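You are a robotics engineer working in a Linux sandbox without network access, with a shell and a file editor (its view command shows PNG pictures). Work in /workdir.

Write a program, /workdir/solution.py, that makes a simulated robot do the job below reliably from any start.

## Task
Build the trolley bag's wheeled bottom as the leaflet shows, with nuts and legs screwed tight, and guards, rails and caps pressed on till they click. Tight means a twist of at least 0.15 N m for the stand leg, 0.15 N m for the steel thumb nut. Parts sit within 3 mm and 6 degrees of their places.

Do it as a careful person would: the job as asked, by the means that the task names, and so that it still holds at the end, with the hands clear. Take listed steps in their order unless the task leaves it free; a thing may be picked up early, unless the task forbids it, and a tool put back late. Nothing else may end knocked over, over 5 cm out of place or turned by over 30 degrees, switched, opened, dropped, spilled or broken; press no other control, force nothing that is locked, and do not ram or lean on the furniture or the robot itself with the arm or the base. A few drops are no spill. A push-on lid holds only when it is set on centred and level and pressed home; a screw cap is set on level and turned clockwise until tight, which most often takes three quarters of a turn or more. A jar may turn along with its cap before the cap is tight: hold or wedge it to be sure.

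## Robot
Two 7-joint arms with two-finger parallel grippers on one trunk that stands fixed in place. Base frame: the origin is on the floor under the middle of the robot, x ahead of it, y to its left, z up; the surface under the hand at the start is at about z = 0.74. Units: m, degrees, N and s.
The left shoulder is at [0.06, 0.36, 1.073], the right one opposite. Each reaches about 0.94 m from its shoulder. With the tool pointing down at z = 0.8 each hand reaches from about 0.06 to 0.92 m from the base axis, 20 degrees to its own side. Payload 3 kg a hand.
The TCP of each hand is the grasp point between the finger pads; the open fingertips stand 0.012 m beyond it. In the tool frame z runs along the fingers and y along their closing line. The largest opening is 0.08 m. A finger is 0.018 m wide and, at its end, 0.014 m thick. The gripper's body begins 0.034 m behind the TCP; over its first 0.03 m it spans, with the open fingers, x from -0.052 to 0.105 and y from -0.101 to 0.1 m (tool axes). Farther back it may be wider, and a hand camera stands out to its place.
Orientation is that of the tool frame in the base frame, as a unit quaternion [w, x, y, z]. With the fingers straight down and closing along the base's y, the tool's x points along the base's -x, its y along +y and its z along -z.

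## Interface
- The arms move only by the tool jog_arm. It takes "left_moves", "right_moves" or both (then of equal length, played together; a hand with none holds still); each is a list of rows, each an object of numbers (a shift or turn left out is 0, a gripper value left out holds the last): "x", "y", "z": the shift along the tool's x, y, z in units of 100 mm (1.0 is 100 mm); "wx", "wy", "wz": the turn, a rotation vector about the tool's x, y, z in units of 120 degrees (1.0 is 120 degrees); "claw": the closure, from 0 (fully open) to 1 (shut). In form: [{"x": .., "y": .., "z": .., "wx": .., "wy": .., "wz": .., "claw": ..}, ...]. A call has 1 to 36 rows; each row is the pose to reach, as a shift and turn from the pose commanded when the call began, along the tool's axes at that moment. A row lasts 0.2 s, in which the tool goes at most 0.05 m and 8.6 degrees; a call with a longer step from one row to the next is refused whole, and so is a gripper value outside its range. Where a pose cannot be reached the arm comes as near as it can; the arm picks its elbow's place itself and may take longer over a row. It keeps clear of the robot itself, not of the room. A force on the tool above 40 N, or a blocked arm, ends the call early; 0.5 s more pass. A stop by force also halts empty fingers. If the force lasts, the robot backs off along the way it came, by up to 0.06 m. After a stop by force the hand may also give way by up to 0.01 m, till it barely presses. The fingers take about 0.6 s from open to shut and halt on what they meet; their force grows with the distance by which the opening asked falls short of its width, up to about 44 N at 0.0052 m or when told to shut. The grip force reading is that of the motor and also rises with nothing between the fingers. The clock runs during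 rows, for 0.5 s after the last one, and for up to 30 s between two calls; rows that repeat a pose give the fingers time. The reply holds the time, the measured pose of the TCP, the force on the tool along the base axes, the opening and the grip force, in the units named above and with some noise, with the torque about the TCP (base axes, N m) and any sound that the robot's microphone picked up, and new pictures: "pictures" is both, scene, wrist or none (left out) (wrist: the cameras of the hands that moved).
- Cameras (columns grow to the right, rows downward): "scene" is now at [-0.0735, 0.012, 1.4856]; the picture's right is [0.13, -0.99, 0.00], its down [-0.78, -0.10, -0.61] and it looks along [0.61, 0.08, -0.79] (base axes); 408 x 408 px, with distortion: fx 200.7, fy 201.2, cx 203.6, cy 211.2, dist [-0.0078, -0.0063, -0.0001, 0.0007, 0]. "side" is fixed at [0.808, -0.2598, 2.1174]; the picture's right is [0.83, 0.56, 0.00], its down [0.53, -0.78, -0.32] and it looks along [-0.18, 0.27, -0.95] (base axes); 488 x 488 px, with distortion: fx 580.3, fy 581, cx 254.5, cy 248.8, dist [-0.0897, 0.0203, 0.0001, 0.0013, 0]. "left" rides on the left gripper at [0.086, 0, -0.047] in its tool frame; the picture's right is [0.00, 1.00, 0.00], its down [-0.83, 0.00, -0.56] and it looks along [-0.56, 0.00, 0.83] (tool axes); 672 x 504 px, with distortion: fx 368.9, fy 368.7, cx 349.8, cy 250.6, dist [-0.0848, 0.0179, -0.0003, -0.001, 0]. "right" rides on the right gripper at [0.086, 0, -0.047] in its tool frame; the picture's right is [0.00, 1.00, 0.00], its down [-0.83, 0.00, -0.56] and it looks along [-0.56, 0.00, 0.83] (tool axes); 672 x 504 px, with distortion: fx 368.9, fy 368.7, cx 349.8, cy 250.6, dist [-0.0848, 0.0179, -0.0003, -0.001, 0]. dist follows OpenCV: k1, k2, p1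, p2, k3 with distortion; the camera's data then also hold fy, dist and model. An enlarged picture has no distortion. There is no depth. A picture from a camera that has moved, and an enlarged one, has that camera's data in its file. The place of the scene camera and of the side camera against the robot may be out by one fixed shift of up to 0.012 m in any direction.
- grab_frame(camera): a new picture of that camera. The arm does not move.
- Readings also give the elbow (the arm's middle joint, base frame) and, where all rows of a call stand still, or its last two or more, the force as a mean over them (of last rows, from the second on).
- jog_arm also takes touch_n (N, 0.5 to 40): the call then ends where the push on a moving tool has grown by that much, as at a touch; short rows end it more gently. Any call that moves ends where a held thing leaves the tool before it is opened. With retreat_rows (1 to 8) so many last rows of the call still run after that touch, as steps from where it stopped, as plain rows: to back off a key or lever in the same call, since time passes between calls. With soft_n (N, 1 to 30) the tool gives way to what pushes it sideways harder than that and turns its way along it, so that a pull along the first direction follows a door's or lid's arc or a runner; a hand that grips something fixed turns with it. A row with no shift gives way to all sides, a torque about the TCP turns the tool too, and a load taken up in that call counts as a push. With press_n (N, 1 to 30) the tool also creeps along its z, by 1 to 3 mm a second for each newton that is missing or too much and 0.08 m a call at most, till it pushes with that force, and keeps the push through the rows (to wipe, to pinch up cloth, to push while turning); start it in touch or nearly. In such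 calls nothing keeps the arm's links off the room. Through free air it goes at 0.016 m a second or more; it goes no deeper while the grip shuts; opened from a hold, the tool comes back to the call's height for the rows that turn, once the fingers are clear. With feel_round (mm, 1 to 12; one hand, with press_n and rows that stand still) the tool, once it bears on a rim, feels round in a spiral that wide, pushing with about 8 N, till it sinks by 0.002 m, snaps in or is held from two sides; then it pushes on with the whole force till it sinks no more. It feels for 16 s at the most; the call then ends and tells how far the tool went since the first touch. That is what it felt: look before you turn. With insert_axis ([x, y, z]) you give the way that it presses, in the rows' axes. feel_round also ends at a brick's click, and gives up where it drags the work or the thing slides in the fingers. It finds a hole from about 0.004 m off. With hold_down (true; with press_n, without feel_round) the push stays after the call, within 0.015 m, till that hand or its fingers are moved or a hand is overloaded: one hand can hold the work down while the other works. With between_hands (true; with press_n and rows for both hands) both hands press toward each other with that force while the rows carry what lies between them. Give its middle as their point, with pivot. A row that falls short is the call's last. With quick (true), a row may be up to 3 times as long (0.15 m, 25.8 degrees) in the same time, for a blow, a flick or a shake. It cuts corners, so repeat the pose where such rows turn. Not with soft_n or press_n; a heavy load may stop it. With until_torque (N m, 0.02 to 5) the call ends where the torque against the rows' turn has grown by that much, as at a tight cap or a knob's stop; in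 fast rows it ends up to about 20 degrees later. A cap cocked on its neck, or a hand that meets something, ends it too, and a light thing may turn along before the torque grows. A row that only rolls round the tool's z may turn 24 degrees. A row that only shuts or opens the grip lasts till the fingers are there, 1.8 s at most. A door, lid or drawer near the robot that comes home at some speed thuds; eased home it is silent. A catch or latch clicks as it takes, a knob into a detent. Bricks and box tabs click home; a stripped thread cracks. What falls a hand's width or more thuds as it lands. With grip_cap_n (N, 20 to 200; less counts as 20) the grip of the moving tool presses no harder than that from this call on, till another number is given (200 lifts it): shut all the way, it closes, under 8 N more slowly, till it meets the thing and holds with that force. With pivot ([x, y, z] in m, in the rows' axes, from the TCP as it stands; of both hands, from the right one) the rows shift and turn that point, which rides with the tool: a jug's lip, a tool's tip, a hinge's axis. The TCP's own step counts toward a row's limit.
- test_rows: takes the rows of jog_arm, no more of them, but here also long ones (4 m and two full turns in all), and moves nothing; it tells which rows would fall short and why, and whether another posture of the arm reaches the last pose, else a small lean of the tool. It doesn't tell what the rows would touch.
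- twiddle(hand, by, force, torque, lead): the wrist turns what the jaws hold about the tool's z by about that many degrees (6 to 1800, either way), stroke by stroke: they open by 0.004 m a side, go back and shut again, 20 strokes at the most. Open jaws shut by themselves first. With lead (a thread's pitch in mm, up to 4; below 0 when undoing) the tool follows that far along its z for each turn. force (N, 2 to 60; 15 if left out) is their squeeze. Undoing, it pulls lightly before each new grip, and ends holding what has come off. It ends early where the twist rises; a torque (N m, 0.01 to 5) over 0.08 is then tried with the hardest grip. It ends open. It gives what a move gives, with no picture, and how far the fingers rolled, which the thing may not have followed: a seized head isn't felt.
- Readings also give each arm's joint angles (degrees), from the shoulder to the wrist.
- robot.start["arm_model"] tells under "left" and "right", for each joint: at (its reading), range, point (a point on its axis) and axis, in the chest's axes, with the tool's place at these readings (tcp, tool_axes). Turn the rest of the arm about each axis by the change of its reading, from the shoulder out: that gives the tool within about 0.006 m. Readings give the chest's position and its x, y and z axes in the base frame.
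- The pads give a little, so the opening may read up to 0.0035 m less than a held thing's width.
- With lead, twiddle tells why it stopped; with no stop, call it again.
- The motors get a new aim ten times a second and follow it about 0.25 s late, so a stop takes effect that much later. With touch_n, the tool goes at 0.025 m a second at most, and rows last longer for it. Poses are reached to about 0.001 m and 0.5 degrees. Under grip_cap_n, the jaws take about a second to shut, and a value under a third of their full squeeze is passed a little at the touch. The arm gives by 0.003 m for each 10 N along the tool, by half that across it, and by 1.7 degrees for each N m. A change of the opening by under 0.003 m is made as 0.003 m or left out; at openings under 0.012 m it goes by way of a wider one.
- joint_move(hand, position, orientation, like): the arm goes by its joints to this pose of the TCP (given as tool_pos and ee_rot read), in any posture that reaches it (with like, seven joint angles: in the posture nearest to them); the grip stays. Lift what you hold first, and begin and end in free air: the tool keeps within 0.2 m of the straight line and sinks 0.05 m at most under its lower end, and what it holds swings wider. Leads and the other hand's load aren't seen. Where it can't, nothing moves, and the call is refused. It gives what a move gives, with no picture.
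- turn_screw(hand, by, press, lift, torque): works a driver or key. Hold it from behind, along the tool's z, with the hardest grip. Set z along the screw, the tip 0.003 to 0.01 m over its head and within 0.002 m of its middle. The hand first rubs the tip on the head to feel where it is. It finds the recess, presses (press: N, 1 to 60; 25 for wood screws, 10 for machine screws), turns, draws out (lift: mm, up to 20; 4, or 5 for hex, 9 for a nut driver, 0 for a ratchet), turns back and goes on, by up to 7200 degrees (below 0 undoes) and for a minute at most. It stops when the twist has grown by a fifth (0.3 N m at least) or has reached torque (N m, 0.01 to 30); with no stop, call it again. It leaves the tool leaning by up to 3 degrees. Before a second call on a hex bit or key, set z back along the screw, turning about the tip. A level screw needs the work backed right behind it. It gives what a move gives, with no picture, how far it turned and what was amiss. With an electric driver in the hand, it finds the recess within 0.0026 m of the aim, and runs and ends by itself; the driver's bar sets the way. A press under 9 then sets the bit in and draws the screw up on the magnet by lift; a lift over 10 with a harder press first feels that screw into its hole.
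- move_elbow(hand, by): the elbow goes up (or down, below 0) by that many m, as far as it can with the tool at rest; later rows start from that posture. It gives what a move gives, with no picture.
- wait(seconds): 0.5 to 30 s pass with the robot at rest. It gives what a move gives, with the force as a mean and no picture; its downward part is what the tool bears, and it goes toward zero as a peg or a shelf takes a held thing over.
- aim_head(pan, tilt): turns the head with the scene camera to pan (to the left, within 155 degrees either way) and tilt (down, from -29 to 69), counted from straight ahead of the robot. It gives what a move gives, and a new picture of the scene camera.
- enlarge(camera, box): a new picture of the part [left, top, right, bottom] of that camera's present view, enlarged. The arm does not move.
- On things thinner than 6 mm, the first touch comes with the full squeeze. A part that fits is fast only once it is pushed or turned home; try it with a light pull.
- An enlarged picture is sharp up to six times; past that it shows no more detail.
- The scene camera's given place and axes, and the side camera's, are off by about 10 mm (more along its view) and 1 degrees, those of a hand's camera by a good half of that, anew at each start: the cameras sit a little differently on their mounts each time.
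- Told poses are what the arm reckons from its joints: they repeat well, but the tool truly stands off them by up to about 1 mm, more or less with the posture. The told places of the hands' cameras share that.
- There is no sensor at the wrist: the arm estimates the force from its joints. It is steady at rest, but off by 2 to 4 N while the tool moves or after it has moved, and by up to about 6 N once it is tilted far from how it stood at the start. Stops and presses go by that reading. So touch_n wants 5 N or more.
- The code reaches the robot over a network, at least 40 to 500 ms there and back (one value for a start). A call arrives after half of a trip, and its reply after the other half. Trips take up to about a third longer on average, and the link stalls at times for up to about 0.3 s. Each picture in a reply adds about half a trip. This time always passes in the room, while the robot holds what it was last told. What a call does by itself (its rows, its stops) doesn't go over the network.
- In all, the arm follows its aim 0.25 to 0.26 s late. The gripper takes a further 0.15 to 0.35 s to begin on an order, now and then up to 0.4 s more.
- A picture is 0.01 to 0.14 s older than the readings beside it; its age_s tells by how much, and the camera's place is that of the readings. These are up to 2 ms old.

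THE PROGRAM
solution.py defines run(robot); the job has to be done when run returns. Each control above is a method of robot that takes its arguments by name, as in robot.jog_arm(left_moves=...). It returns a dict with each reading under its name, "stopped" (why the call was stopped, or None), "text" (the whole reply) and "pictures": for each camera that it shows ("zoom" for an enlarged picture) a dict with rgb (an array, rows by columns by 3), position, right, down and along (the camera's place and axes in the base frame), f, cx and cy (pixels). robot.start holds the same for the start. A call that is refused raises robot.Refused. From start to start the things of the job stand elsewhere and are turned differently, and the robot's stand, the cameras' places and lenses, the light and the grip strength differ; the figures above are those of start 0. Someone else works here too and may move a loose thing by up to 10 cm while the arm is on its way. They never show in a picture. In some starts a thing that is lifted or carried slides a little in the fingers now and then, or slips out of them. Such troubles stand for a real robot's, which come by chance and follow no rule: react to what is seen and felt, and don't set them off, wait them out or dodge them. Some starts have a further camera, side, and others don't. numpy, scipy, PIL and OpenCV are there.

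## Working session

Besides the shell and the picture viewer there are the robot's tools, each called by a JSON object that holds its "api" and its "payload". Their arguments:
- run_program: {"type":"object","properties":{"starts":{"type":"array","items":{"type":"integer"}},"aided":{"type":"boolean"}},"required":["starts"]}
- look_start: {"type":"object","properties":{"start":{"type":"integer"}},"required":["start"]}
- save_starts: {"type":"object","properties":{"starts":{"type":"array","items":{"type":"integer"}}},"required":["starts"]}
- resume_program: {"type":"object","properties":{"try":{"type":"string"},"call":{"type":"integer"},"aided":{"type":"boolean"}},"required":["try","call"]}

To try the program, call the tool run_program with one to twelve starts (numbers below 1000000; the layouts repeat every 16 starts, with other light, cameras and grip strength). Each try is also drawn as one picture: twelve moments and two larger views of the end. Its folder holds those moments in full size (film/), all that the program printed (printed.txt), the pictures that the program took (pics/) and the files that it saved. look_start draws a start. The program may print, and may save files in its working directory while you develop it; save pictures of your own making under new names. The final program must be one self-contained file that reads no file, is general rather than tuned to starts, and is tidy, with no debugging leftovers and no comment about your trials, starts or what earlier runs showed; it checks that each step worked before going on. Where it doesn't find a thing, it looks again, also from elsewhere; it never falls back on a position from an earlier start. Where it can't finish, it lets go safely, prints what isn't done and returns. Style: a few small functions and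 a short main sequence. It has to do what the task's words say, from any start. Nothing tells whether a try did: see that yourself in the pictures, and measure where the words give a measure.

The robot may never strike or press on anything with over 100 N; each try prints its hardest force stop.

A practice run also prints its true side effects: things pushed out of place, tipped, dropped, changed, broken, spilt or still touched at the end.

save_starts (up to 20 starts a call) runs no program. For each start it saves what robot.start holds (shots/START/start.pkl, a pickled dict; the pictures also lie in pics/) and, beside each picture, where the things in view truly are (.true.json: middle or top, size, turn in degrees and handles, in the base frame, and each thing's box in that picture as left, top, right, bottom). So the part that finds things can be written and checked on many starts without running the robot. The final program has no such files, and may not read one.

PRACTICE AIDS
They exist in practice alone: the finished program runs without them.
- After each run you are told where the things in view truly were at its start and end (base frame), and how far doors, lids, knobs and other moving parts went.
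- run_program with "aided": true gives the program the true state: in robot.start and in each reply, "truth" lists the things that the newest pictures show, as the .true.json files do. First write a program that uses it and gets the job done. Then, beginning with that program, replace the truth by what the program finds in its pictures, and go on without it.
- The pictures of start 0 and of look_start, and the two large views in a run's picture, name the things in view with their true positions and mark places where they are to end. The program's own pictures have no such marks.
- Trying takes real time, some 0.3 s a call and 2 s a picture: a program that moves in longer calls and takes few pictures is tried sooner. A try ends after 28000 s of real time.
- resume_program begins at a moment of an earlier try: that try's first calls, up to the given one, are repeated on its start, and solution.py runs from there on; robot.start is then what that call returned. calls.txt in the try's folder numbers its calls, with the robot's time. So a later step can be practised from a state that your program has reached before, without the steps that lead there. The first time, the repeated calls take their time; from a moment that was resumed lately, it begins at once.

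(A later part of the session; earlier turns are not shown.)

```bash
cd /workdir && ls && wc -l src/*.py && cat src/a_geometry.py src/b_parts.py
```

```text
build.py
cal0.py
cal1.pkl
cal1.py
cal2.pkl
cal2.py
cal2b.pkl
cal3.py
cal9.pkl
cal9b.pkl
col.py
data
dl.sh
e0.py
e1.py
e2.py
e3.py
e4.py
exp_head.py
geo.py
lib0.py
m.py
mont.py
ortho.py
ov.py
pf.py
pfit.py
pics
rs.py
runs
shots
show.py
sl.sh
sol.py
solution.py
src
src_018
start0
t1.py
t10.py
t11.py
t12.py
t13.py
t14.py
t15.py
t16.py
t17.py
t18.py
t19.py
t2.py
t20.py
t21.py
t22.py
t23.py
t24.py
t25.py
t26.py
t27.py
t28.py
t3.py
t4.py
t5.py
t6.py
t7.py
t8.py
t9.py
tw.py
v
  162 src/a_geometry.py
  125 src/b_parts.py
  494 src/c_vision.py
  140 src/d_motion.py
  136 src/e_plan.py
  505 src/f_job.py
   50 src/z_dev.py
 1612 total
"""Builds the wheeled bottom of a trolley bag with two arms.

Every part is a small model of convex solids. The hand cameras find a part by its colour and
outline and measure it by its edges; a planner picks the arm and grasp, and sets the part down
on the way where it has to be turned over or passed on. Lengths are in m unless marked as mm.
"""
from copy import copy
from dataclasses import dataclass, replace
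from functools import lru_cache
from itertools import product

import cv2
import numpy as np
from numpy.linalg import inv, norm
from scipy.optimize import least_squares
from scipy.spatial import ConvexHull
from scipy.spatial.transform import Rotation

MM = 0.001
TABLE = 0.74


# ---------------------------------------------------------------- geometry

def shift(x=0.0, y=0.0, z=0.0):
    T = np.eye(4)
    T[:3, 3] = x, y, z
    return T


def twist(v):
    """The pose given by a shift v[:3] and a rotation vector v[3:]."""
    T = shift(*v[:3])
    T[:3, :3] = cv2.Rodrigues(np.array(v[3:], float))[0]
    return T


def untwist(T):
    return np.r_[T[:3, 3], Rotation.from_matrix(T[:3, :3]).as_rotvec()]


def turn(axis, degrees):
    return twist(np.eye(6)[3 + "xyz".index(axis)] * np.radians(degrees))


def about(point, T):
    """The motion T, made about a point instead of the origin."""
    return shift(*point) @ T @ shift(*-np.asarray(point))


def apply(T, points):
    return np.asarray(points) @ T[:3, :3].T + T[:3, 3]


def angle(a, b):
    return np.degrees(np.arctan2(norm(np.cross(a, b), axis=-1), np.dot(a, b)))


def heading(T):
    """How far a pose is turned about the upright axis."""
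    return np.degrees(np.arctan2(T[1, 0] - T[0, 1], T[0, 0] + T[1, 1]))


def unit(v):
    return v / norm(v, axis=-1, keepdims=True)


def ring(r, z, x=0, y=0, n=32):
    a = np.arange(n) * 2 * np.pi / n
    return np.c_[x + r * np.cos(a), y + r * np.sin(a), np.full(n, z)]


def lathe(*profile, x=0, y=0, n=32):
    return np.vstack([ring(r, z, x, y, n) for r, z in profile])


def slab(length, width, r, z0, z1, x=0):
    """A plate with rounded corners."""
    a = np.radians(np.add.outer(np.arange(4) * 90, np.linspace(0, 90, 6))).ravel()
    u = x + np.repeat([1, -1, -1, 1], 6) * (length / 2 - r) + r * np.cos(a)
    v = np.repeat([1, 1, -1, -1], 6) * (width / 2 - r) + r * np.sin(a)
    return np.vstack([np.c_[u, v, np.full(24, z)] for z in (z0, z1)])


def prism(profile, y0, y1):
    return np.array([(x, y, z) for x, z in profile for y in (y0, y1)], float)


def box(x0, x1, y0, y1, z0, z1):
    return prism(product((x0, x1), (z0, z1)), y0, y1)


def cage(x0, x1, y0, y1, z0, z1, step):
    """Points on the face z1 of a box and on the edges that lead away from it."""
    axes = [np.linspace(a, b, int(np.ceil((b - a) / step)) + 1) for a, b in ((x0, x1), (y0, y1), (z0, z1))]
    x, y, z = np.array(list(product(*axes))).T
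    return np.c_[x, y, z][(z == z1) | (np.isin(x, (x0, x1)) & np.isin(y, (y0, y1)))]


def pin(x, y, r, z0, z1):
    return lathe((r, z0), (r, z1 - 2), (r - 1, z1), x=x, y=y, n=16)


def paired(*solids):
    """The solids together with their copies half a turn about z."""
    return [s * (k, k, 1) for s in solids for k in (1, -1)]


class Shape:
    """Convex solids and circles (x, y, z, radius, facing), all in mm, with points along their edges.

    Shiny solids take up room, but their outline is not relied on.
    """

    def __init__(self, solids, circles=(), shiny=(), step=2.5):
        hulls = [ConvexHull(np.asarray(s, float) * MM) for s in [*solids, *shiny]]
        self.solids = [h.points[h.vertices] for h in hulls]
        self.planes = [np.unique(h.equations.round(7), axis=0) for h in hulls]
        self.corners = np.vstack(self.solids)
        self.middle = (self.corners.min(0) + self.corners.max(0)) / 2
        rows = np.array([row for h in hulls[:len(solids)] for row in self.edge_points(h, step * MM)])
        rows = rows[~self.seams(rows[:, :3], rows[:, 6:9], rows[:, 9:])]
        rims = [np.r_[(p * r + (x, y, z)) * MM, np.cross((0, 0, 1), p) * r * MM * np.pi / 8, 0, 0, up, 0, 0, up]
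                for x, y, z, r, up in circles for p in ring(1, 0, n=16)]
        self.points, self.spans, self.left, self.right = np.split(np.vstack([rows, *rims]), 4, axis=1)
        self.sharp = (np.sum(self.left * self.right, 1) < 0.8) | (np.arange(len(self.points)) >= len(rows))

    @staticmethod
    def edge_points(hull, step):
        """Rows of a point, the piece of edge it stands for, and the normals of the two faces there."""
        for face, neighbours in enumerate(hull.neighbors):
            for k, other in enumerate(neighbours):
                left, right = hull.equations[[face, other], :3]
                if face < other and left @ right < 0.9999:
                    a, b = hull.points[np.delete(hull.simplices[face], k)]
                    n = max(1, round(norm(b - a) / step))
                    yield from (np.r_[a + (b - a) * (i + 0.5) / n, (b - a) / n, left, right] for i in range(n))

    def holds(self, points):
        return np.any([(points @ p[:, :3].T + p[:, 3]).max(1) < 0 for p in self.planes], axis=0)

    def seams(self, points, left, right):
        """Which edge points lie where two solids join without a crease."""
        across = 0.3 * MM * (left - right)
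        return (self.holds(points + across) | self.holds(points - across)) & ~self.holds(
            points + 0.3 * MM * (left + right))

    def hides(self, points, eye, grow=-0.1 * MM):
        hidden = np.zeros(len(points), bool)
        for p in self.planes:
            near, far = points @ p[:, :3].T + p[:, 3] - grow, p[:, :3] @ eye + p[:, 3] - grow
            t = near / (near - far + 1e-12)
            hidden |= np.where(near > far, t, 0).max(1).clip(0) < np.where(near < far, t, 1).min(1).clip(None, 1)
        return hidden

    def visible(self, eye):
        """The indices of the outline and crease points that show from the eye."""
        sight = eye - self.points
        left, right = np.sum(sight * self.left, 1) > 0, np.sum(sight * self.right, 1) > 0
        i = np.flatnonzero((left != right) | (left & self.sharp))
        return i[~self.hides(self.points[i], eye)]


# ---------------------------------------------------------------- the kit (mm)

SIGNS = list(product((1, -1), repeat=2))
LEG_STUDS = [(-76, 108), (-76, -108)]
CRADLE_STUDS = [(x, y) for y in (108, -108) for x in (87, -13)]
HANDLE_PINS = [(-58, 54), (-58, -54)]
RAIL_PINS = [(x, y) for x in (80, 44) for y in (45, -45)]
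BASE_HEIGHT, BOARD_HEIGHT = 27.7 * MM, 8 * MM

STUDS = [(x, y, 17.9) for x, y in LEG_STUDS] + [(x, y, 13.9) for x, y in CRADLE_STUDS]
BASE = Shape([np.vstack([slab(214.5 - 2 * d, 289.5 - 2 * d, 17.8 - d, -24.5, -z, x=1.8)
                         for d, z in ((0, 3.9), (0.52, 1.95), (1.95, 0.52), (3.9, 0))])]
             + [pin(x, y, 3.9, 0, 13) for x, y in HANDLE_PINS] + [pin(x, y, 2.9, 0, 11.5) for x, y in RAIL_PINS],
             [(x, y, z, 3, 1) for x, y, z in STUDS], [pin(x, y, 4, 0, z - 0.1) for x, y, z in STUDS], step=4)

HORN = [(4.6, 29.1), (19.8, 29.1), (17.5, 40.4), (7.1, 40.4), (4.6, 36.4)]
CRADLE = Shape([slab(128, 52, 10, 0, 5)] + paired(
    prism([(-26, 4), (26, 4), (19.8, 29.1), (-19.8, 29.1)], 12.5, 22.5), prism(HORN, 12.5, 22.5),
    prism(HORN, -22.5, -12.5), pin(-12.5, 18, 2.7, 40.4, 48.5)), [(x, 0, 5, 4.7, 1) for x in (50, -50)])
NUT = Shape([lathe((11.8, 0), (12.4, 1), (12.4, 11.1), (11.8, 12.1))], [(0, 0, 12.1, 4.15, 1), (0, 0, 0, 4.15, -1)])
PLATE = Shape([slab(134, 58, 8, 0, 4)], [(45 * a, 18 * b, 4, 3.7, 1) for a, b in SIGNS])
RAIL = Shape([slab(123.3, 14.65, 5.5, 0, 12.3)], [(x, 0, 0, 3, -1) for x in (45, -45)])
HANDLE = Shape([box(-28, 28, -9.7, 9.7, 19.6, 27.2)] + paired(
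    slab(26, 24, 5, 0, 4.3, x=54), prism([(28, 27.2), (25, 19.6), (42.4, 4.3), (35.4, 0.5)], -9.7, 9.7)),
    [(x, 0, 4.3, 4.7, 1) for x in (54, -54)])
CAP = Shape([lathe((9.4, 0), (9.4, 9.9), (7.1, 12.5))], [(0, 0, 0, 4, -1)])
COLLAR = Shape([lathe((18, 0), (18, 7.3), (16.5, 8.8))], [(0, 0, 8.8, 4.6, 1), (0, 0, 0, 4.6, -1)])
LEG = Shape([lathe((13.6, 0), (13.6, 44.5)), lathe((12.4, 44.5), (12.4, 49), (12, 50.5), (10.9, 51.6), (9.4, 52))],
            [(0, 0, 0, 4.3, -1)])
WHEEL = Shape([lathe(*[(r, k * z) for k in (1, -1) for r, z in ((27, 4.7), (25.9, 6.8), (23.2, 10.4))]),
               lathe((3.3, -22), (3.3, 22), n=16)], [(0, 0, 10.4 * k, 18, k) for k in (1, -1)])
GUARD = Shape(paired(slab(72, 52, 8, 0, 8.5).clip((-36, 12.5, 0)), box(28.3, 36, -12.5, 12.5, 0, 8.5)),
              [(-12.5 * k, 18 * k, z, 3, up) for k in (1, -1) for z, up in ((8.5, 1), (0, -1))])


@dataclass(eq=False)
class Kind:
    """A kind of part and how it is handled."""
    name: str
    shape: Shape
    colour: str
    rests: tuple  # the rolls about its x axis in which it can lie; it is mounted in the first
    holds: tuple  # ways to grip it: (height of the contact, closing direction, width, fingertips' overlap past it)
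    lead: float  # how far above its seat it meets what guides it
    round: bool = False
    finish: str = ""
    lean: int = 40  # how far the hand may lean on it, about the fingers' closing line
    drop: float = 0  # how far above its seat it may be let go


KINDS = {k.name: k for k in (
    Kind("cradle", CRADLE, "grey", (0, 90, 180), ((25, 0, 45, 9),), 14),
    Kind("nut", NUT, "grey", (0, 90), ((6, 0, 24.6, 3),), 9, True, "screw", 90),
    Kind("kick plate", PLATE, "grey", (0,), ((2, 0, 58, 5),), 11.5, drop=4),
    Kind("rail", RAIL, "grey", (0, 90, 180), ((6.5, 0, 14.7, 5),), 7.5, False, "click"),
    Kind("handle", HANDLE, "teal", (0, 90), ((23.5, 0, 19.4, 9),), 13),
    Kind("cap", CAP, "red", (0, 90, 180), ((6, 0, 18.8, 4.5),), 8.7, True, "click", 180),
    Kind("collar", COLLAR, "red", (0, 90, 180), ((4.4, 0, 35.4, 3.4),), 18, True, "", 180),
    Kind("leg", LEG, "grey", (0, 90, 180), ((36, 0, 26.6, 9),), 9, True, "screw", 180),
    Kind("wheel", WHEEL, "orange", (90, 30), ((21, 0, 20.8, 6), (0, 90, 54, 6)), 17, True, drop=2),
    Kind("guard", GUARD, "red", (0, 90, 180), ((4.3, 0, 52, 3.3), (4.3, 90, 72, 3.3)), 18, False, "click", 180))}
SHELL = Kind("base", BASE, "grey", (0,), (), 0)


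@dataclass(eq=False)
class Part:
    kind: Kind
    pose: np.ndarray
    trust: float = 1.0
    fast: bool = False  # whether it has clicked home or been screwed tight

    @property
    def shape(self):
        return self.kind.shape

    @property
    def middle(self):
        return apply(self.pose, self.shape.middle)


def tilt(kind, T):
    """How far a part is from standing as it does when mounted."""
    return angle((T @ turn("x", -kind.rests[0]))[:3, 2], (0, 0, 1))


def leaflet():
    """The parts in the order of the leaflet, each with its pose in the base's axes."""
    def at(name, spots, z, yaw=0):
        kind = KINDS[name]
        return [Part(kind, shift(x * MM, y * MM, z * MM) @ turn("z", yaw) @ turn("x", kind.rests[0])) for x, y in spots]

    cradles = [(37, 108), (37, -108)]
    return (at("cradle", cradles, 0) + at("nut", CRADLE_STUDS, 5) + at("kick plate", [(62, 0)], 0, 90)
            + at("rail", [(80, 0), (44, 0)], 4, 90) + at("handle", [(-58, 0)], 0, 90) + at("cap", HANDLE_PINS, 4.3)
            + at("collar", LEG_STUDS, 0) + at("leg", LEG_STUDS, 8.8) + at("wheel", cradles, 34.6)
            + at("guard", cradles, 41.6))


# ---------------------------------------------------------------- the hand (mm, tool axes)

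def fingers(opening, spare=0):
    """The shape of the two fingers at an opening given in m."""
    y, w = opening / MM / 2, 9.5 + spare
    tip = box(-w, w, y - spare, y + 14 + spare, -9, 12 + spare)
    shank = np.vstack([box(-w, w, y + 8, y + 14 + spare, -9, 8), box(-w - 2, w + 2, y + 10, y + 27 + spare, -36, -29)])
    return Shape(paired(tip, shank), step=99)


@lru_cache(maxsize=None)
def hand_points(width):
    """Points on the hand's underside and edges, with its fingers opened to pass a thing of this width in mm."""
    y = min(width / 2 + 3.5, 40)
    finger = [cage(-9, 9, y, y + 14, -9, 12, 2.5), cage(-10, 10, y + 8, y + 19, -19, -9, 5),
              cage(-11, 11, y + 10, y + 26, -34, -19, 6)]
    body = [cage(-23, 23, -103, 103, -110, -33.5, 8), cage(-54, -22, -19, 19, -84, -41, 9),
            cage(78, 108, -24, 24, -85, -49, 9), cage(-48, 48, -48, 48, -160, -110, 25),
            cage(-60, 60, -60, 60, -280, -160, 40)]
    return (np.vstack(paired(*finger) + body) * MM).astype(np.float32)


PADS = Shape([box(-9.35, 8.15, 40.3 * k, 49.85 * k, -4.7, 10.65) for k in (1, -1)], step=1)
DOWN = turn("y", 180)
CAMERA = shift(0.086, 0, -0.047) @ turn("y", -34.22) @ turn("z", 90)
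```

```bash
cd /workdir && cat src/c_vision.py
```

```text
# ---------------------------------------------------------------- seeing

# Colours as (log red/green, log blue/green), counted from the colour of the mat.
COLOURS = {"mat": (0, 0), "board": (0.52, -0.07), "grey": (0.35, 0.17), "red": (1.2, 0.23), "orange": (0.95, -0.42),
           "teal": (-0.25, 0.2), "yellow": (0.5, -0.8)}
WIDE = (14, 12, 9, 6, 4, 3, 2, 2)
LEVEL = TABLE + 12 * MM
LEAFLET_SLOPE = 1.75
CELL = 1.5 * MM
ORIGIN = np.array([0.1, -0.78])
GRID = np.stack(np.meshgrid(np.arange(720), np.arange(1040), indexing="ij"), -1) * CELL + ORIGIN


def cells(points):
    """The grid cells under the points, as an index for any map of the table."""
    ij = np.rint((np.asarray(points)[..., :2] - ORIGIN) / CELL).astype(int).clip(0, np.array(GRID.shape[:2]) - 1)
    return ij[..., 0], ij[..., 1]


def disc(radius):
    return cv2.getStructuringElement(cv2.MORPH_ELLIPSE, (2 * round(radius / CELL) + 1,) * 2)


def grown(mask, by):
    """A mask with its border moved out, or in for a length below 0."""
    return (cv2.dilate if by > 0 else cv2.erode)(mask.astype(np.uint8), disc(abs(by))) > 0


def blur(image, sigma):
    return cv2.GaussianBlur(image.astype(np.float32), (0, 0), sigma)


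def camera_pose(picture):
    T = shift(*picture["position"])
    T[:3, :3] = Rotation.from_matrix(np.c_[picture["right"], picture["down"], picture["along"]]).as_matrix()
    return T


class View:
    """A picture with its camera's pose, and the things (shape, pose) known to stand in front of others."""

    def __init__(self, picture, screens=()):
        self.pose = self.told = camera_pose(picture)
        self.focal = np.array([picture["f"], picture["fy"]])
        self.centre, self.distortion = np.array([picture["cx"], picture["cy"]]), picture["dist"]
        self.screens = list(screens)
        self.rgb = picture["rgb"]
        self.image = blur(np.sqrt(self.rgb + 10.0), 0.8)
        self.grain = 2 * np.median(norm(self.image[:, 2:] - self.image[:, :-2], axis=2)) + 0.1

    @property
    def eye(self):
        return self.pose[:3, 3]

    def behind(self, things):
        """The same view with more things in front."""
        view = copy(self)
        view.screens = self.screens + things
        return view

    def unscreened(self):
        view = copy(self)
        view.screens = []
        return view

    def pixels(self, points):
        """Where points given in the camera's axes appear."""
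        x, y = (points[:, :2] / points[:, 2:].clip(MM)).clip(-1.3, 1.3).T
        k1, k2, p1, p2, _ = self.distortion
        r = x * x + y * y
        g = 1 + k1 * r + k2 * r * r
        bent = np.c_[x * g + 2 * p1 * x * y + p2 * (r + 2 * x * x), y * g + 2 * p2 * x * y + p1 * (r + 2 * y * y)]
        return bent * self.focal + self.centre

    def project(self, points):
        return self.pixels(apply(inv(self.pose), points))

    def inside(self, uv):
        return ((uv > 2) & (uv < np.array(self.rgb.shape[1::-1]) - 3)).all(-1)

    def outline(self, shape, T):
        """The edge points of a thing that show: in its own axes, as pixels, their normals and lengths."""
        i = shape.visible(apply(inv(T), self.eye))
        for other, S in self.screens:
            i = i[~other.hides(apply(inv(S) @ T, shape.points[i]), apply(inv(S), self.eye), 1.2 * MM)]
        uv = self.project(apply(T, shape.points[i]))
        along = 10 * (self.project(apply(T, shape.points[i] + shape.spans[i] / 10)) - uv)
        length = norm(along, axis=1) + 1e-9
        keep = self.inside(uv)
        return shape.points[i][keep], uv[keep], (along[:, ::-1] * (-1, 1) / length[:, None])[keep], length[keep]

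    def edges(self, uv, normal, reach):
        """How far along each normal the nearest strong edge lies, and its clearness from 0 to 1."""
        if not len(uv):
            return np.zeros(0), np.zeros(0)
        k = np.arange(-reach - 1, reach + 1.01, 0.5)
        at = (uv[:, None] + k[:, None] * normal[:, None]).astype(np.float32)
        line = cv2.remap(self.image, at, None, cv2.INTER_CUBIC, borderMode=cv2.BORDER_REPLICATE)
        g = norm(line[:, 2:] - line[:, :-2], axis=2)
        peak = (g[:, 1:-1] >= g[:, 2:]) & (g[:, 1:-1] > g[:, :-2])
        j = np.argmax(peak * np.sqrt(g[:, 1:-1]) * np.exp(-(k[2:-2] / reach) ** 2), 1) + 1
        a, b, c = (g[np.arange(len(uv)), j + d] for d in (-1, 0, 1))
        offset = k[j + 1] + (0.25 * (a - c) / np.minimum(a - 2 * b + c, -1e-6)).clip(-0.5, 0.5)
        return offset, peak.any(1) * b * b / (b * b + self.grain ** 2)

    def agreement(self, shape, T):
        """The share of a thing's outline that the picture bears out, and that outline's length in pixels."""
        _, uv, normal, length = self.outline(shape, T)
        offset, clear = self.edges(uv, normal, 2)
        return length @ (clear * np.exp(-offset ** 2 / 1.5)) / (length.sum() + 10), length.sum()

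    def slide(self, shape, T, reach, across=(0, 0, 1)):
        """The pose shifted in a plane, by up to reach pixels, to where its outline fits best."""
        _, uv, normal, length = self.outline(shape, T)
        gx, gy = (cv2.Sobel(self.image, -1, *d, scale=1 / 8) for d in ((1, 0), (0, 1)))
        maps = []
        for a in np.arange(8) * np.pi / 8:
            g = np.sum((gx * np.cos(a) + gy * np.sin(a)) ** 2, 2)
            maps.append(np.pad(blur(g / (g + 4 * self.grain ** 2), 1), reach))
        votes = np.zeros((2 * reach + 1,) * 2)
        for (u, v), n, w in zip(np.rint(uv).astype(int), normal, length):
            votes += w * maps[round(np.arctan2(n[1], n[0]) * 8 / np.pi) % 8][v:v + len(votes), u:u + len(votes)]
        step = np.array(np.unravel_index(votes.argmax(), votes.shape))[::-1] - reach if len(uv) else np.zeros(2)
        sight = apply(T, shape.middle) - self.eye
        moved = sight + self.pose[:3, :2] @ (step / self.focal) * (sight @ self.pose[:3, 2])
        return shift(*moved * (sight @ across) / (moved @ across) - sight) @ T

    def colour_map(self, white, z):
        """The colour's index (-1 where unseen) and the brightness of each cell of the plane at height z."""
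        logs = np.log(blur(self.rgb, 0.9) + 6)
        chroma = logs[..., [0, 2]] - logs[..., 1:2] - white
        index = np.argmin([norm(chroma - c, axis=2) for c in COLOURS.values()], 0).astype(np.float32)
        for shape, T in self.screens:
            for solid in shape.solids:
                polygon = cv2.convexHull(self.project(apply(T, solid)).astype(np.int32))
                cv2.fillConvexPoly(index, polygon, -1)
                cv2.polylines(index, [polygon], True, -1, 7)
        at = self.project(np.c_[GRID.reshape(-1, 2), np.full(GRID.size // 2, z)]).reshape(GRID.shape).astype(np.float32)
        return (cv2.remap(index, at, None, cv2.INTER_NEAREST, borderValue=-1),
                cv2.remap(logs.mean(2), at, None, cv2.INTER_LINEAR))


def mat_colour(view):
    """The chroma of the green mat in this camera, which serves as its white balance."""
    logs = np.log(blur(view.rgb, 1.5) + 6).reshape(-1, 3)
    chroma = logs[:, [0, 2]] - logs[:, 1:2]
    centre = np.array([-0.38, -0.12])
    for radius in (0.25, 0.15, 0.1):
        near = norm(chroma - centre, axis=1) < radius
        centre = np.median(chroma[near], 0) if near.any() else centre
    return centre


def adjust(sights, spread, reaches):
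    """Fits numbers x, each within about its spread, till shapes lie on the pictures' edges.

    sights(x) lists triples of a view, a shape and that shape's pose in the camera's axes.
    """
    spread = np.asarray(spread, float)
    x = np.zeros(len(spread))
    for reach in reaches:
        found = []
        for view, shape, T in sights(x):
            points, uv, normal, length = view.outline(shape, view.pose @ T)
            offset, clear = view.edges(uv, normal, reach)
            found.append((points, uv + offset[:, None] * normal, normal, clear * np.minimum(length, 5) / 5))

        def misses(x):
            return np.concatenate([np.sum((view.pixels(apply(T, points)) - edge) * normal, 1)
                                   for (view, _, T), (points, edge, normal, _) in zip(sights(x), found)])

        miss = misses(x)
        slope = np.stack([(misses(x + 1e-3 * d) - miss) * 1e3 for d in np.diag(spread)], 1)
        step = np.zeros(len(x))
        for scale in (reach, reach / 2, reach / 4):
            weight = np.concatenate([f[3] for f in found]) / (1 + ((miss + slope @ step) / scale) ** 2) / scale ** 2
            step = -np.linalg.solve(slope.T * weight @ slope + np.eye(len(x)), slope.T * weight @ miss + x / spread)
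        x = x + step * spread
    return x


def fit(shape, T, views, spread, reaches=(5, 4, 3, 2, 2), axes=None):
    """The pose near T that matches the views best; spread: mm along, then degrees about, the axes."""
    axes = shift(*apply(T, shape.middle)) if axes is None else axes

    def moved(x):
        return axes @ twist(x) @ inv(axes) @ T

    spread = np.r_[np.array(spread[:3]) * MM, np.radians(spread[3:])] + 1e-6
    return moved(adjust(lambda x: [(v, shape, inv(v.pose) @ moved(x)) for v in views], spread, reaches))


def support(view, shape, T):
    """A view's agreement with a pose, allowing for the millimetre by which the camera's told place may be off."""
    return view.agreement(shape, fit(shape, T, [view], (1, 1, 1, 0, 0, 0), (3, 2)))[0]


def best_fit(shape, starts, view, spread, reaches=WIDE, axes=None):
    """The best of the fits from several starts, and its agreement; the first start is favoured."""
    poses = [fit(shape, T, [view], spread, reaches, axes) for T in starts]
    shares = np.array([view.agreement(shape, T)[0] for T in poses])
    k = np.argmax(shares + 0.06 * (np.arange(len(poses)) == 0))
    return poses[k], shares[k]


def levelled(T):
    """The nearest pose whose z axis is upright."""
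    return shift(*T[:3, 3]) @ turn("z", heading(T))


def hand_eye(views, base):
    """The error of a hand camera's mount, and the base's pose, from views of the base and the open fingers."""
    marks = np.array([(*p, 0) for p in LEG_STUDS + CRADLE_STUDS]) * MM
    x, seen, base = np.zeros(12), [], levelled(base)
    spread = np.array([0.006] * 3 + [0.01] * 3 + [0.02] * 3 + [1e-5, 1e-5, 0.05])

    def misses(x):
        rows = [(apply(v.told @ twist(x[:6]) @ T, marks) - apply(base @ twist(x[6:]), marks)) / norm(T[:3, 3]) / 0.002
                for v, T in seen]
        return np.r_[np.ravel(rows), x / spread]

    for view in views:
        view.pose = view.told @ twist(x[:6])
        T = fit(BASE, view.slide(BASE, base @ twist(x[6:]), 30), [view], (10, 10, 10, 0.7, 0.7, 2), WIDE)
        seen.append((view, inv(view.pose) @ T))
        x = least_squares(misses, x, x_scale=spread, loss="soft_l1").x

    def sights(d):
        error = twist(x[:6] + d[:6])
        return ([(v, BASE, inv(v.told @ error) @ base @ twist(x[6:] + d[6:])) for v in views]
                + [(v.unscreened(), PADS, inv(CAMERA @ error)) for v in views])

    x = x + adjust(sights, spread, (6, 4, 3, 2, 2))
    return twist(x[:6]), base @ twist(x[6:])


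def merit(part, views):
    """How much outline, in pixels, speaks for a part's pose; long parts are seldom found rolled over."""
    likely = 1 if part.kind.round or tilt(part.kind, part.pose) < 40 else 0.8
    return sum((likely * share - 0.3) * length for share, length in (v.agreement(part.shape, part.pose) for v in views))


def resting(shape, roll, yaw, x, y, z):
    """The pose of a shape, rolled about its length and turned, that rests on height z with its middle at x, y."""
    T = turn("z", yaw) @ turn("x", roll)
    return shift(*(x, y) - apply(T, shape.middle)[:2], z - apply(T, shape.corners)[:, 2].min()) @ T


def shadow(shape, T, eye, z, border):
    """A shape's silhouette on the plane at height z, as a small mask and the grid cell of its corner."""
    solids = [apply(T, s) - eye for s in shape.solids]
    spots = [(eye[:2] + s[:, :2] * (z - eye[2]) / s[:, 2:] - ORIGIN) / CELL for s in solids]
    corner = np.vstack(spots).min(0).astype(int) - border
    mask = np.zeros(np.vstack(spots).max(0).astype(int) - corner + border + 2, np.uint8)
    for s in spots:
        cv2.fillConvexPoly(mask, cv2.convexHull(np.rint((s - corner)[:, ::-1] * 8).astype(np.int32)), 1, 8, 3)
    return mask, corner


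def guesses(kind, blob, eye, z, ground):
    """Resting poses of a kind, as (score, pose), whose silhouette covers some of a blob and little else.

    The blob is a map with 1 inside, 0 outside and 0.5 where that cannot be told.
    """
    cell = np.argwhere(blob == 1)
    spot = cell.mean(0) * CELL + ORIGIN
    border = max(3, round(0.1 * np.ptp(kind.shape.corners[:, 1]) / CELL))
    found = []
    for roll in kind.rests:
        tries = []
        for yaw in [0] if kind.round and roll % 180 == 0 else range(0, 180, 10):
            T = resting(kind.shape, roll, yaw, *spot, ground[cells(spot)])
            mask, corner = shadow(kind.shape, T, eye, z, border + 1)
            if mask.sum() > 2.5 * len(cell):
                continue
            rim = cv2.dilate(mask, disc(border * CELL)) - mask
            low = (cell.min(0) - np.array(mask.shape) // 2).clip(0)
            high = np.maximum(cell.max(0) + np.array(mask.shape) // 2, low + mask.shape)
            window = np.pad(blob, ((0, 300), (0, 300)))[low[0]:high[0], low[1]:high[1]].astype(np.float32)
            score = cv2.matchTemplate(window, np.float32(mask / mask.sum() - rim / rim.sum()), cv2.TM_CCORR)
            step = (low + np.unravel_index(score.argmax(), score.shape) - corner) * CELL
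            at = spot + step * (eye[2] - apply(T, kind.shape.middle)[2]) / (eye[2] - z)
            tries += [(score.max(), resting(kind.shape, roll, yaw + flip, *at, ground[cells(at)]))
                      for flip in ((0, 180) if roll % 180 else (0,))]
        found += sorted(tries, key=lambda t: -t[0])[:4 if roll % 180 else 2]
    return found


def blobs(mask, least):
    n, labels, stats, _ = cv2.connectedComponentsWithStats(
        cv2.morphologyEx(mask.astype(np.uint8), cv2.MORPH_OPEN, np.ones((2, 2)), anchor=(0, 0)))
    return [labels == k for k in range(1, n) if stats[k, 4] * CELL ** 2 > least]


def hull(mask):
    points = cv2.findNonZero(mask.astype(np.uint8))
    return mask if points is None else cv2.fillConvexPoly(mask.astype(np.uint8), cv2.convexHull(points), 1) > 0


def stamp(shape, T, eye, z):
    """A shape's silhouette on the plane at height z, as a map of the whole table."""
    mask, corner = shadow(shape, T, eye, z, 0)
    move = np.float32([[1, 0, corner[1]], [0, 1, corner[0]]])
    return cv2.warpAffine(mask, move, GRID.shape[1::-1], flags=cv2.INTER_NEAREST)


def find_base(view, white):
    """The pose of the base in a view from high up, or None."""
    z = TABLE + BASE_HEIGHT
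    mask = grown(grown(view.colour_map(white, z)[0] > list(COLOURS).index("board"), -15 * MM), 15 * MM)
    floor = np.full(mask.shape, z + BASE.corners[:, 2].min())
    poses = [T @ turn("z", flip) for blob in blobs(mask, 0.03) for score, T in guesses(SHELL, blob, view.eye, z, floor)
             if score > 0.6 for flip in (0, 180)]
    poses = [fit(BASE, T, [view], (20, 20, 10, 0.5, 0.5, 8), WIDE) for T in poses]
    best = max(poses, key=lambda T: merit(Part(SHELL, T), [view]), default=None)
    return best if poses and view.agreement(BASE, best)[0] > 0.35 else None


def tidied(kind, T):
    """The same pose, with a round part turned about its axis so that its x axis lies level."""
    if kind.round and abs(T[2, 2]) < 0.9999:
        return T @ turn("z", np.degrees(np.arctan2(-T[2, 0], T[2, 1])))
    return T


def identify(blob, kinds, view, ground):
    """The part that explains a blob best, or None."""
    tries = [(score, kind, T) for kind in kinds for score, T in guesses(kind, blob, view.eye, LEVEL, ground)]
    least = max([0.45] + [t[0] - 0.2 for t in tries])
    ranked = []
    for score, kind, T in (t for t in tries if t[0] > least):
        leans = [twist((0, 0, 0, *p)) for p in ring(0.4, 0, n=5)] if kind.round and T[2, 2] > 0.9 else []
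        for lean in [np.eye(4)] + leans:
            S = fit(kind.shape, about(apply(T, kind.shape.middle), lean) @ T, [view], (4, 4, 2, 8, 8, 8))
            part = Part(kind, S, view.agreement(kind.shape, S)[0])
            ranked.append((merit(part, [view]) * score, part))
    return max(ranked, key=lambda r: r[0])[1] if ranked else None


def detect(view, mask, unseen, unsure, kinds, ground):
    """The parts of these kinds that show whole in a view, given a mask of their colour on the table."""
    parts, todo = [], blobs(mask, 130 * MM ** 2)
    while todo:
        blob = todo.pop()
        part = identify(np.where(blob, 1, 0.5 * (unseen | unsure)), kinds, view, ground)
        if part and part.trust > 0.35:
            spot = grown(stamp(part.shape, part.pose, view.eye, LEVEL), 2 * CELL)
            parts += [part] if unseen[spot].mean() < 0.08 else []
            todo += blobs(blob & ~spot, 200 * MM ** 2) if spot[blob].mean() > 0.1 else []
    return parts


def raise_relief(heights, shape, T):
    """Enters the upper side of a shape into a map of heights."""
    for solid, planes in zip(shape.solids, shape.planes):
        i, j = cells(apply(T, solid))
        window = np.s_[i.min():i.max() + 1, j.min():j.max() + 1]
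        p = planes @ inv(T)
        z = -(GRID[window] @ p[:, :2].T + p[:, 3] - 0.3 * MM) / np.where(abs(p[:, 2]) < 1e-6, 1e-6, p[:, 2])
        top, bottom = z[..., p[:, 2] > -1e-6].min(2), z[..., p[:, 2] <= -1e-6].max(2)
        heights[window] = np.maximum(heights[window], np.where(top > bottom, top - 0.3 * MM, 0))


class Bench:
    """What is known of the table: the base, the boards, the loose parts and those that are mounted."""

    def __init__(self, base):
        self.put_base(base)
        self.loose, self.mounted = [], []
        self.mat, self.board = np.zeros((2, *GRID.shape[:2]), bool)

    def built(self):
        """The base and the mounted parts as (shape, pose); the latter keep their own poses in the base's axes."""
        return [(BASE, self.base)] + [(p.shape, self.base @ p.pose) for p in self.mounted]

    def things(self, without=None):
        return self.built() + [(p.shape, p.pose) for p in self.loose if p is not without]

    def missing(self, kind):
        return sum(p.kind is kind for p in leaflet()) - sum(p.kind is kind for p in self.mounted)

    def put_base(self, base):
        self.base = shift(z=TABLE + BASE_HEIGHT - base[2, 3]) @ levelled(base)

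    def follow_base(self, view):
        """Measures the base's pose again, since it lies loose; False where the view does not bear it out."""
        view, spread = view.behind(self.built()[1:]), (2, 2, 0.5, 0.1, 0.1, 1)
        base, share = best_fit(BASE, [self.base], view, spread)
        if share < 0.65 and view.agreement(BASE, base)[1] > 100:
            turned = [about(view.tool[:3, 3], turn("z", a)) @ self.base for a in (0, -3, 3, -6, 6, -10)]
            base, share = best_fit(BASE, turned + [view.slide(BASE, T, 40) for T in turned], view, spread)
        log("base", (untwist(inv(self.base) @ base) * (1e3, 1e3, 1e3, 57, 57, 57)).round(1), np.round(view.agreement(BASE, base), 2))  #DEV
        record("base", SHELL, self.base, [view])  #DEV
        if share > 0.5:
            self.put_base(base)
        return share > 0.5 or view.agreement(BASE, base)[1] < 100

    def gap(self, seat, view):
        """How many mm above its seat a view shows a part to stand; None where it does not stand there."""
        lifts = [shift(z=z * MM) for z in np.linspace(0, seat.kind.lead, 4)]
        self.follow_base(view.behind([(seat.shape, lift @ self.base @ seat.pose) for lift in lifts[::3]]))
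        place, view = self.base @ seat.pose, view.behind(self.built())
        pose, share = best_fit(seat.shape, [lift @ place for lift in lifts], view, (0.3, 0.3, 2, 0.5, 0.5, 0.5), WIDE[2:])
        off = (pose - place)[:3, 3] / MM
        record("check", seat.kind, pose, [view])  #DEV
        log("gap", seat.kind.name, off.round(1), (untwist(inv(place) @ pose)[3:] * 57).round(1), np.round(view.agreement(seat.shape, pose), 2))  #DEV
        upright = norm(untwist(inv(place) @ pose)[3:]) < np.radians(5)
        return off[2] if share > 0.45 and norm(off[:2]) < 2.5 and upright and off[2] > -2.5 else None

    def notice_stray(self, seat, view):
        """Looks for a part that has missed its seat and lies near it, where colours may not tell it apart."""
        view, place = view.behind(self.built()), self.base @ seat.pose
        starts = [view.slide(seat.shape, shift(z=z * MM) @ place, 90) for z in (0, seat.kind.lead / 2, seat.kind.lead)]
        pose, share = best_fit(seat.shape, starts, view, (5, 5, 3, 10, 10, 10))
        log("stray", seat.kind.name, ((pose - place)[:3, 3] * 1e3).round(1), round(share, 2))  #DEV
        if share > 0.5 and all(norm(p.pose[:3, 3] - pose[:3, 3]) > 0.01 for p in self.loose):
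            self.loose.append(Part(seat.kind, pose, share))

    def footprint(self, shape, T):
        return stamp(shape, T, T[:3, 3] + (0, 0, 99), TABLE)

    def boards(self):
        return [hull(blob) for blob in blobs(grown(grown(self.board & self.on_mat(), -3 * MM), 3 * MM), 0.02)]

    def on_mat(self):
        return hull(grown(self.mat, -4 * MM))

    def clutter(self):
        """Where something other than the kit, such as the leaflet, stands on the mat."""
        free = np.any([self.mat, *self.boards(), grown(self.footprint(BASE, self.base), 15 * MM)], 0)
        other = grown(grown(~free & self.on_mat(), 6 * MM), -6 * MM)
        large = grown(grown(other, -45 * MM), 62 * MM) & grown(grown(other, -10 * MM), 14 * MM)
        return np.any([np.zeros_like(large), *map(hull, blobs(large, 0))], 0)

    def ground(self):
        """The height of what a loose part would lie on, cell by cell."""
        return np.where(self.footprint(BASE, self.base), self.base[2, 3], TABLE + BOARD_HEIGHT * np.any(self.boards(), 0))

    def heights(self, without=None):
        """The height of everything on the table, cell by cell."""
        clutter = self.clutter()
        depth = cv2.dilate(np.cumsum(clutter, 0, np.float32), np.ones((1, 41))) * CELL
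        heights = self.ground() + clutter * (LEAFLET_SLOPE * (depth - 8 * MM)).clip(0.02, 0.3)
        for shape, T in self.things(without):
            raise_relief(heights, shape, T)
        return heights

    def colours(self, view, white):
        """The view's colour map; the mat and the boards that it shows are remembered."""
        index, light = view.behind(self.built()[1:]).colour_map(white, LEVEL)
        seen = {name: index == k for k, name in enumerate(COLOURS)}
        self.mat |= blur(seen["mat"], 2) > 0.6
        self.board |= blur(seen["board"], 2) > 0.6
        return seen, index < 0, light

    def near(self, part):
        """The things that may hide some of a loose part."""
        return [(s, T) for s, T in self.things(without=part) if s is BASE or norm(T[:3, 3] - part.middle) < 0.13]

    def notice(self, view, white):
        """Brings the list of loose parts up to date with a view, where that is steep enough."""
        seen, unseen, light = self.colours(view, white)
        unseen |= norm(GRID - view.eye[:2], axis=2) > 1.15 * (view.eye[2] - LEVEL)
        base = stamp(BASE, self.base, view.eye, LEVEL)
        rim = grown(base, 3 * MM) & ~grown(base, -12 * MM)
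        level = (light * 40).astype(np.uint8)
        stands_out = cv2.absdiff(level, cv2.medianBlur(level, 61)) > 8
        seen["grey"] &= self.on_mat() & ~rim & (stands_out | (base == 0))
        clutter = self.clutter()
        for blob in blobs(~(seen["mat"] | seen["board"] | unseen | grown(base, 10 * MM)), 0.003):
            clutter |= blob & (clutter[blob].mean() > 0.3)
        free = grown(self.on_mat(), 30 * MM) & ~grown(clutter, 4 * MM) & ~unseen
        rivals, kept, taken = [], [], np.zeros(free.shape, bool)
        for part in self.loose:
            spot = stamp(part.shape, part.pose, view.eye, LEVEL) > 0
            if unseen[spot].mean() > 0.08:
                kept.append(part)
                taken |= spot
            else:
                clear = view.behind(self.near(part))
                pose = fit(part.shape, part.pose, [clear], (3, 3, 1, 3, 3, 3))
                rivals.append(Part(part.kind, pose, clear.agreement(part.shape, pose)[0]))
        wanted = [k for k in KINDS.values() if self.missing(k)]
        for colour in sorted({k.colour for k in wanted}):
            alike = [k for k in wanted if k.colour == colour]
            rivals += detect(view, seen[colour] & free & ~taken, unseen, rim & (colour == "grey"), alike, self.ground())
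        for part in sorted(rivals, key=lambda p: -merit(p, [view])):
            spot = stamp(part.shape, part.pose, view.eye, LEVEL) > 0
            if part.trust > 0.35 and taken[spot].mean() < 0.4:
                kept.append(part)
                taken |= spot
        ranked = [sorted((p for p in kept if p.kind is k), key=lambda p: -p.trust) for k in wanted]
        self.loose = [p for parts in ranked for n, p in enumerate(parts) if n < self.missing(p.kind) or p.trust > 0.55]
```

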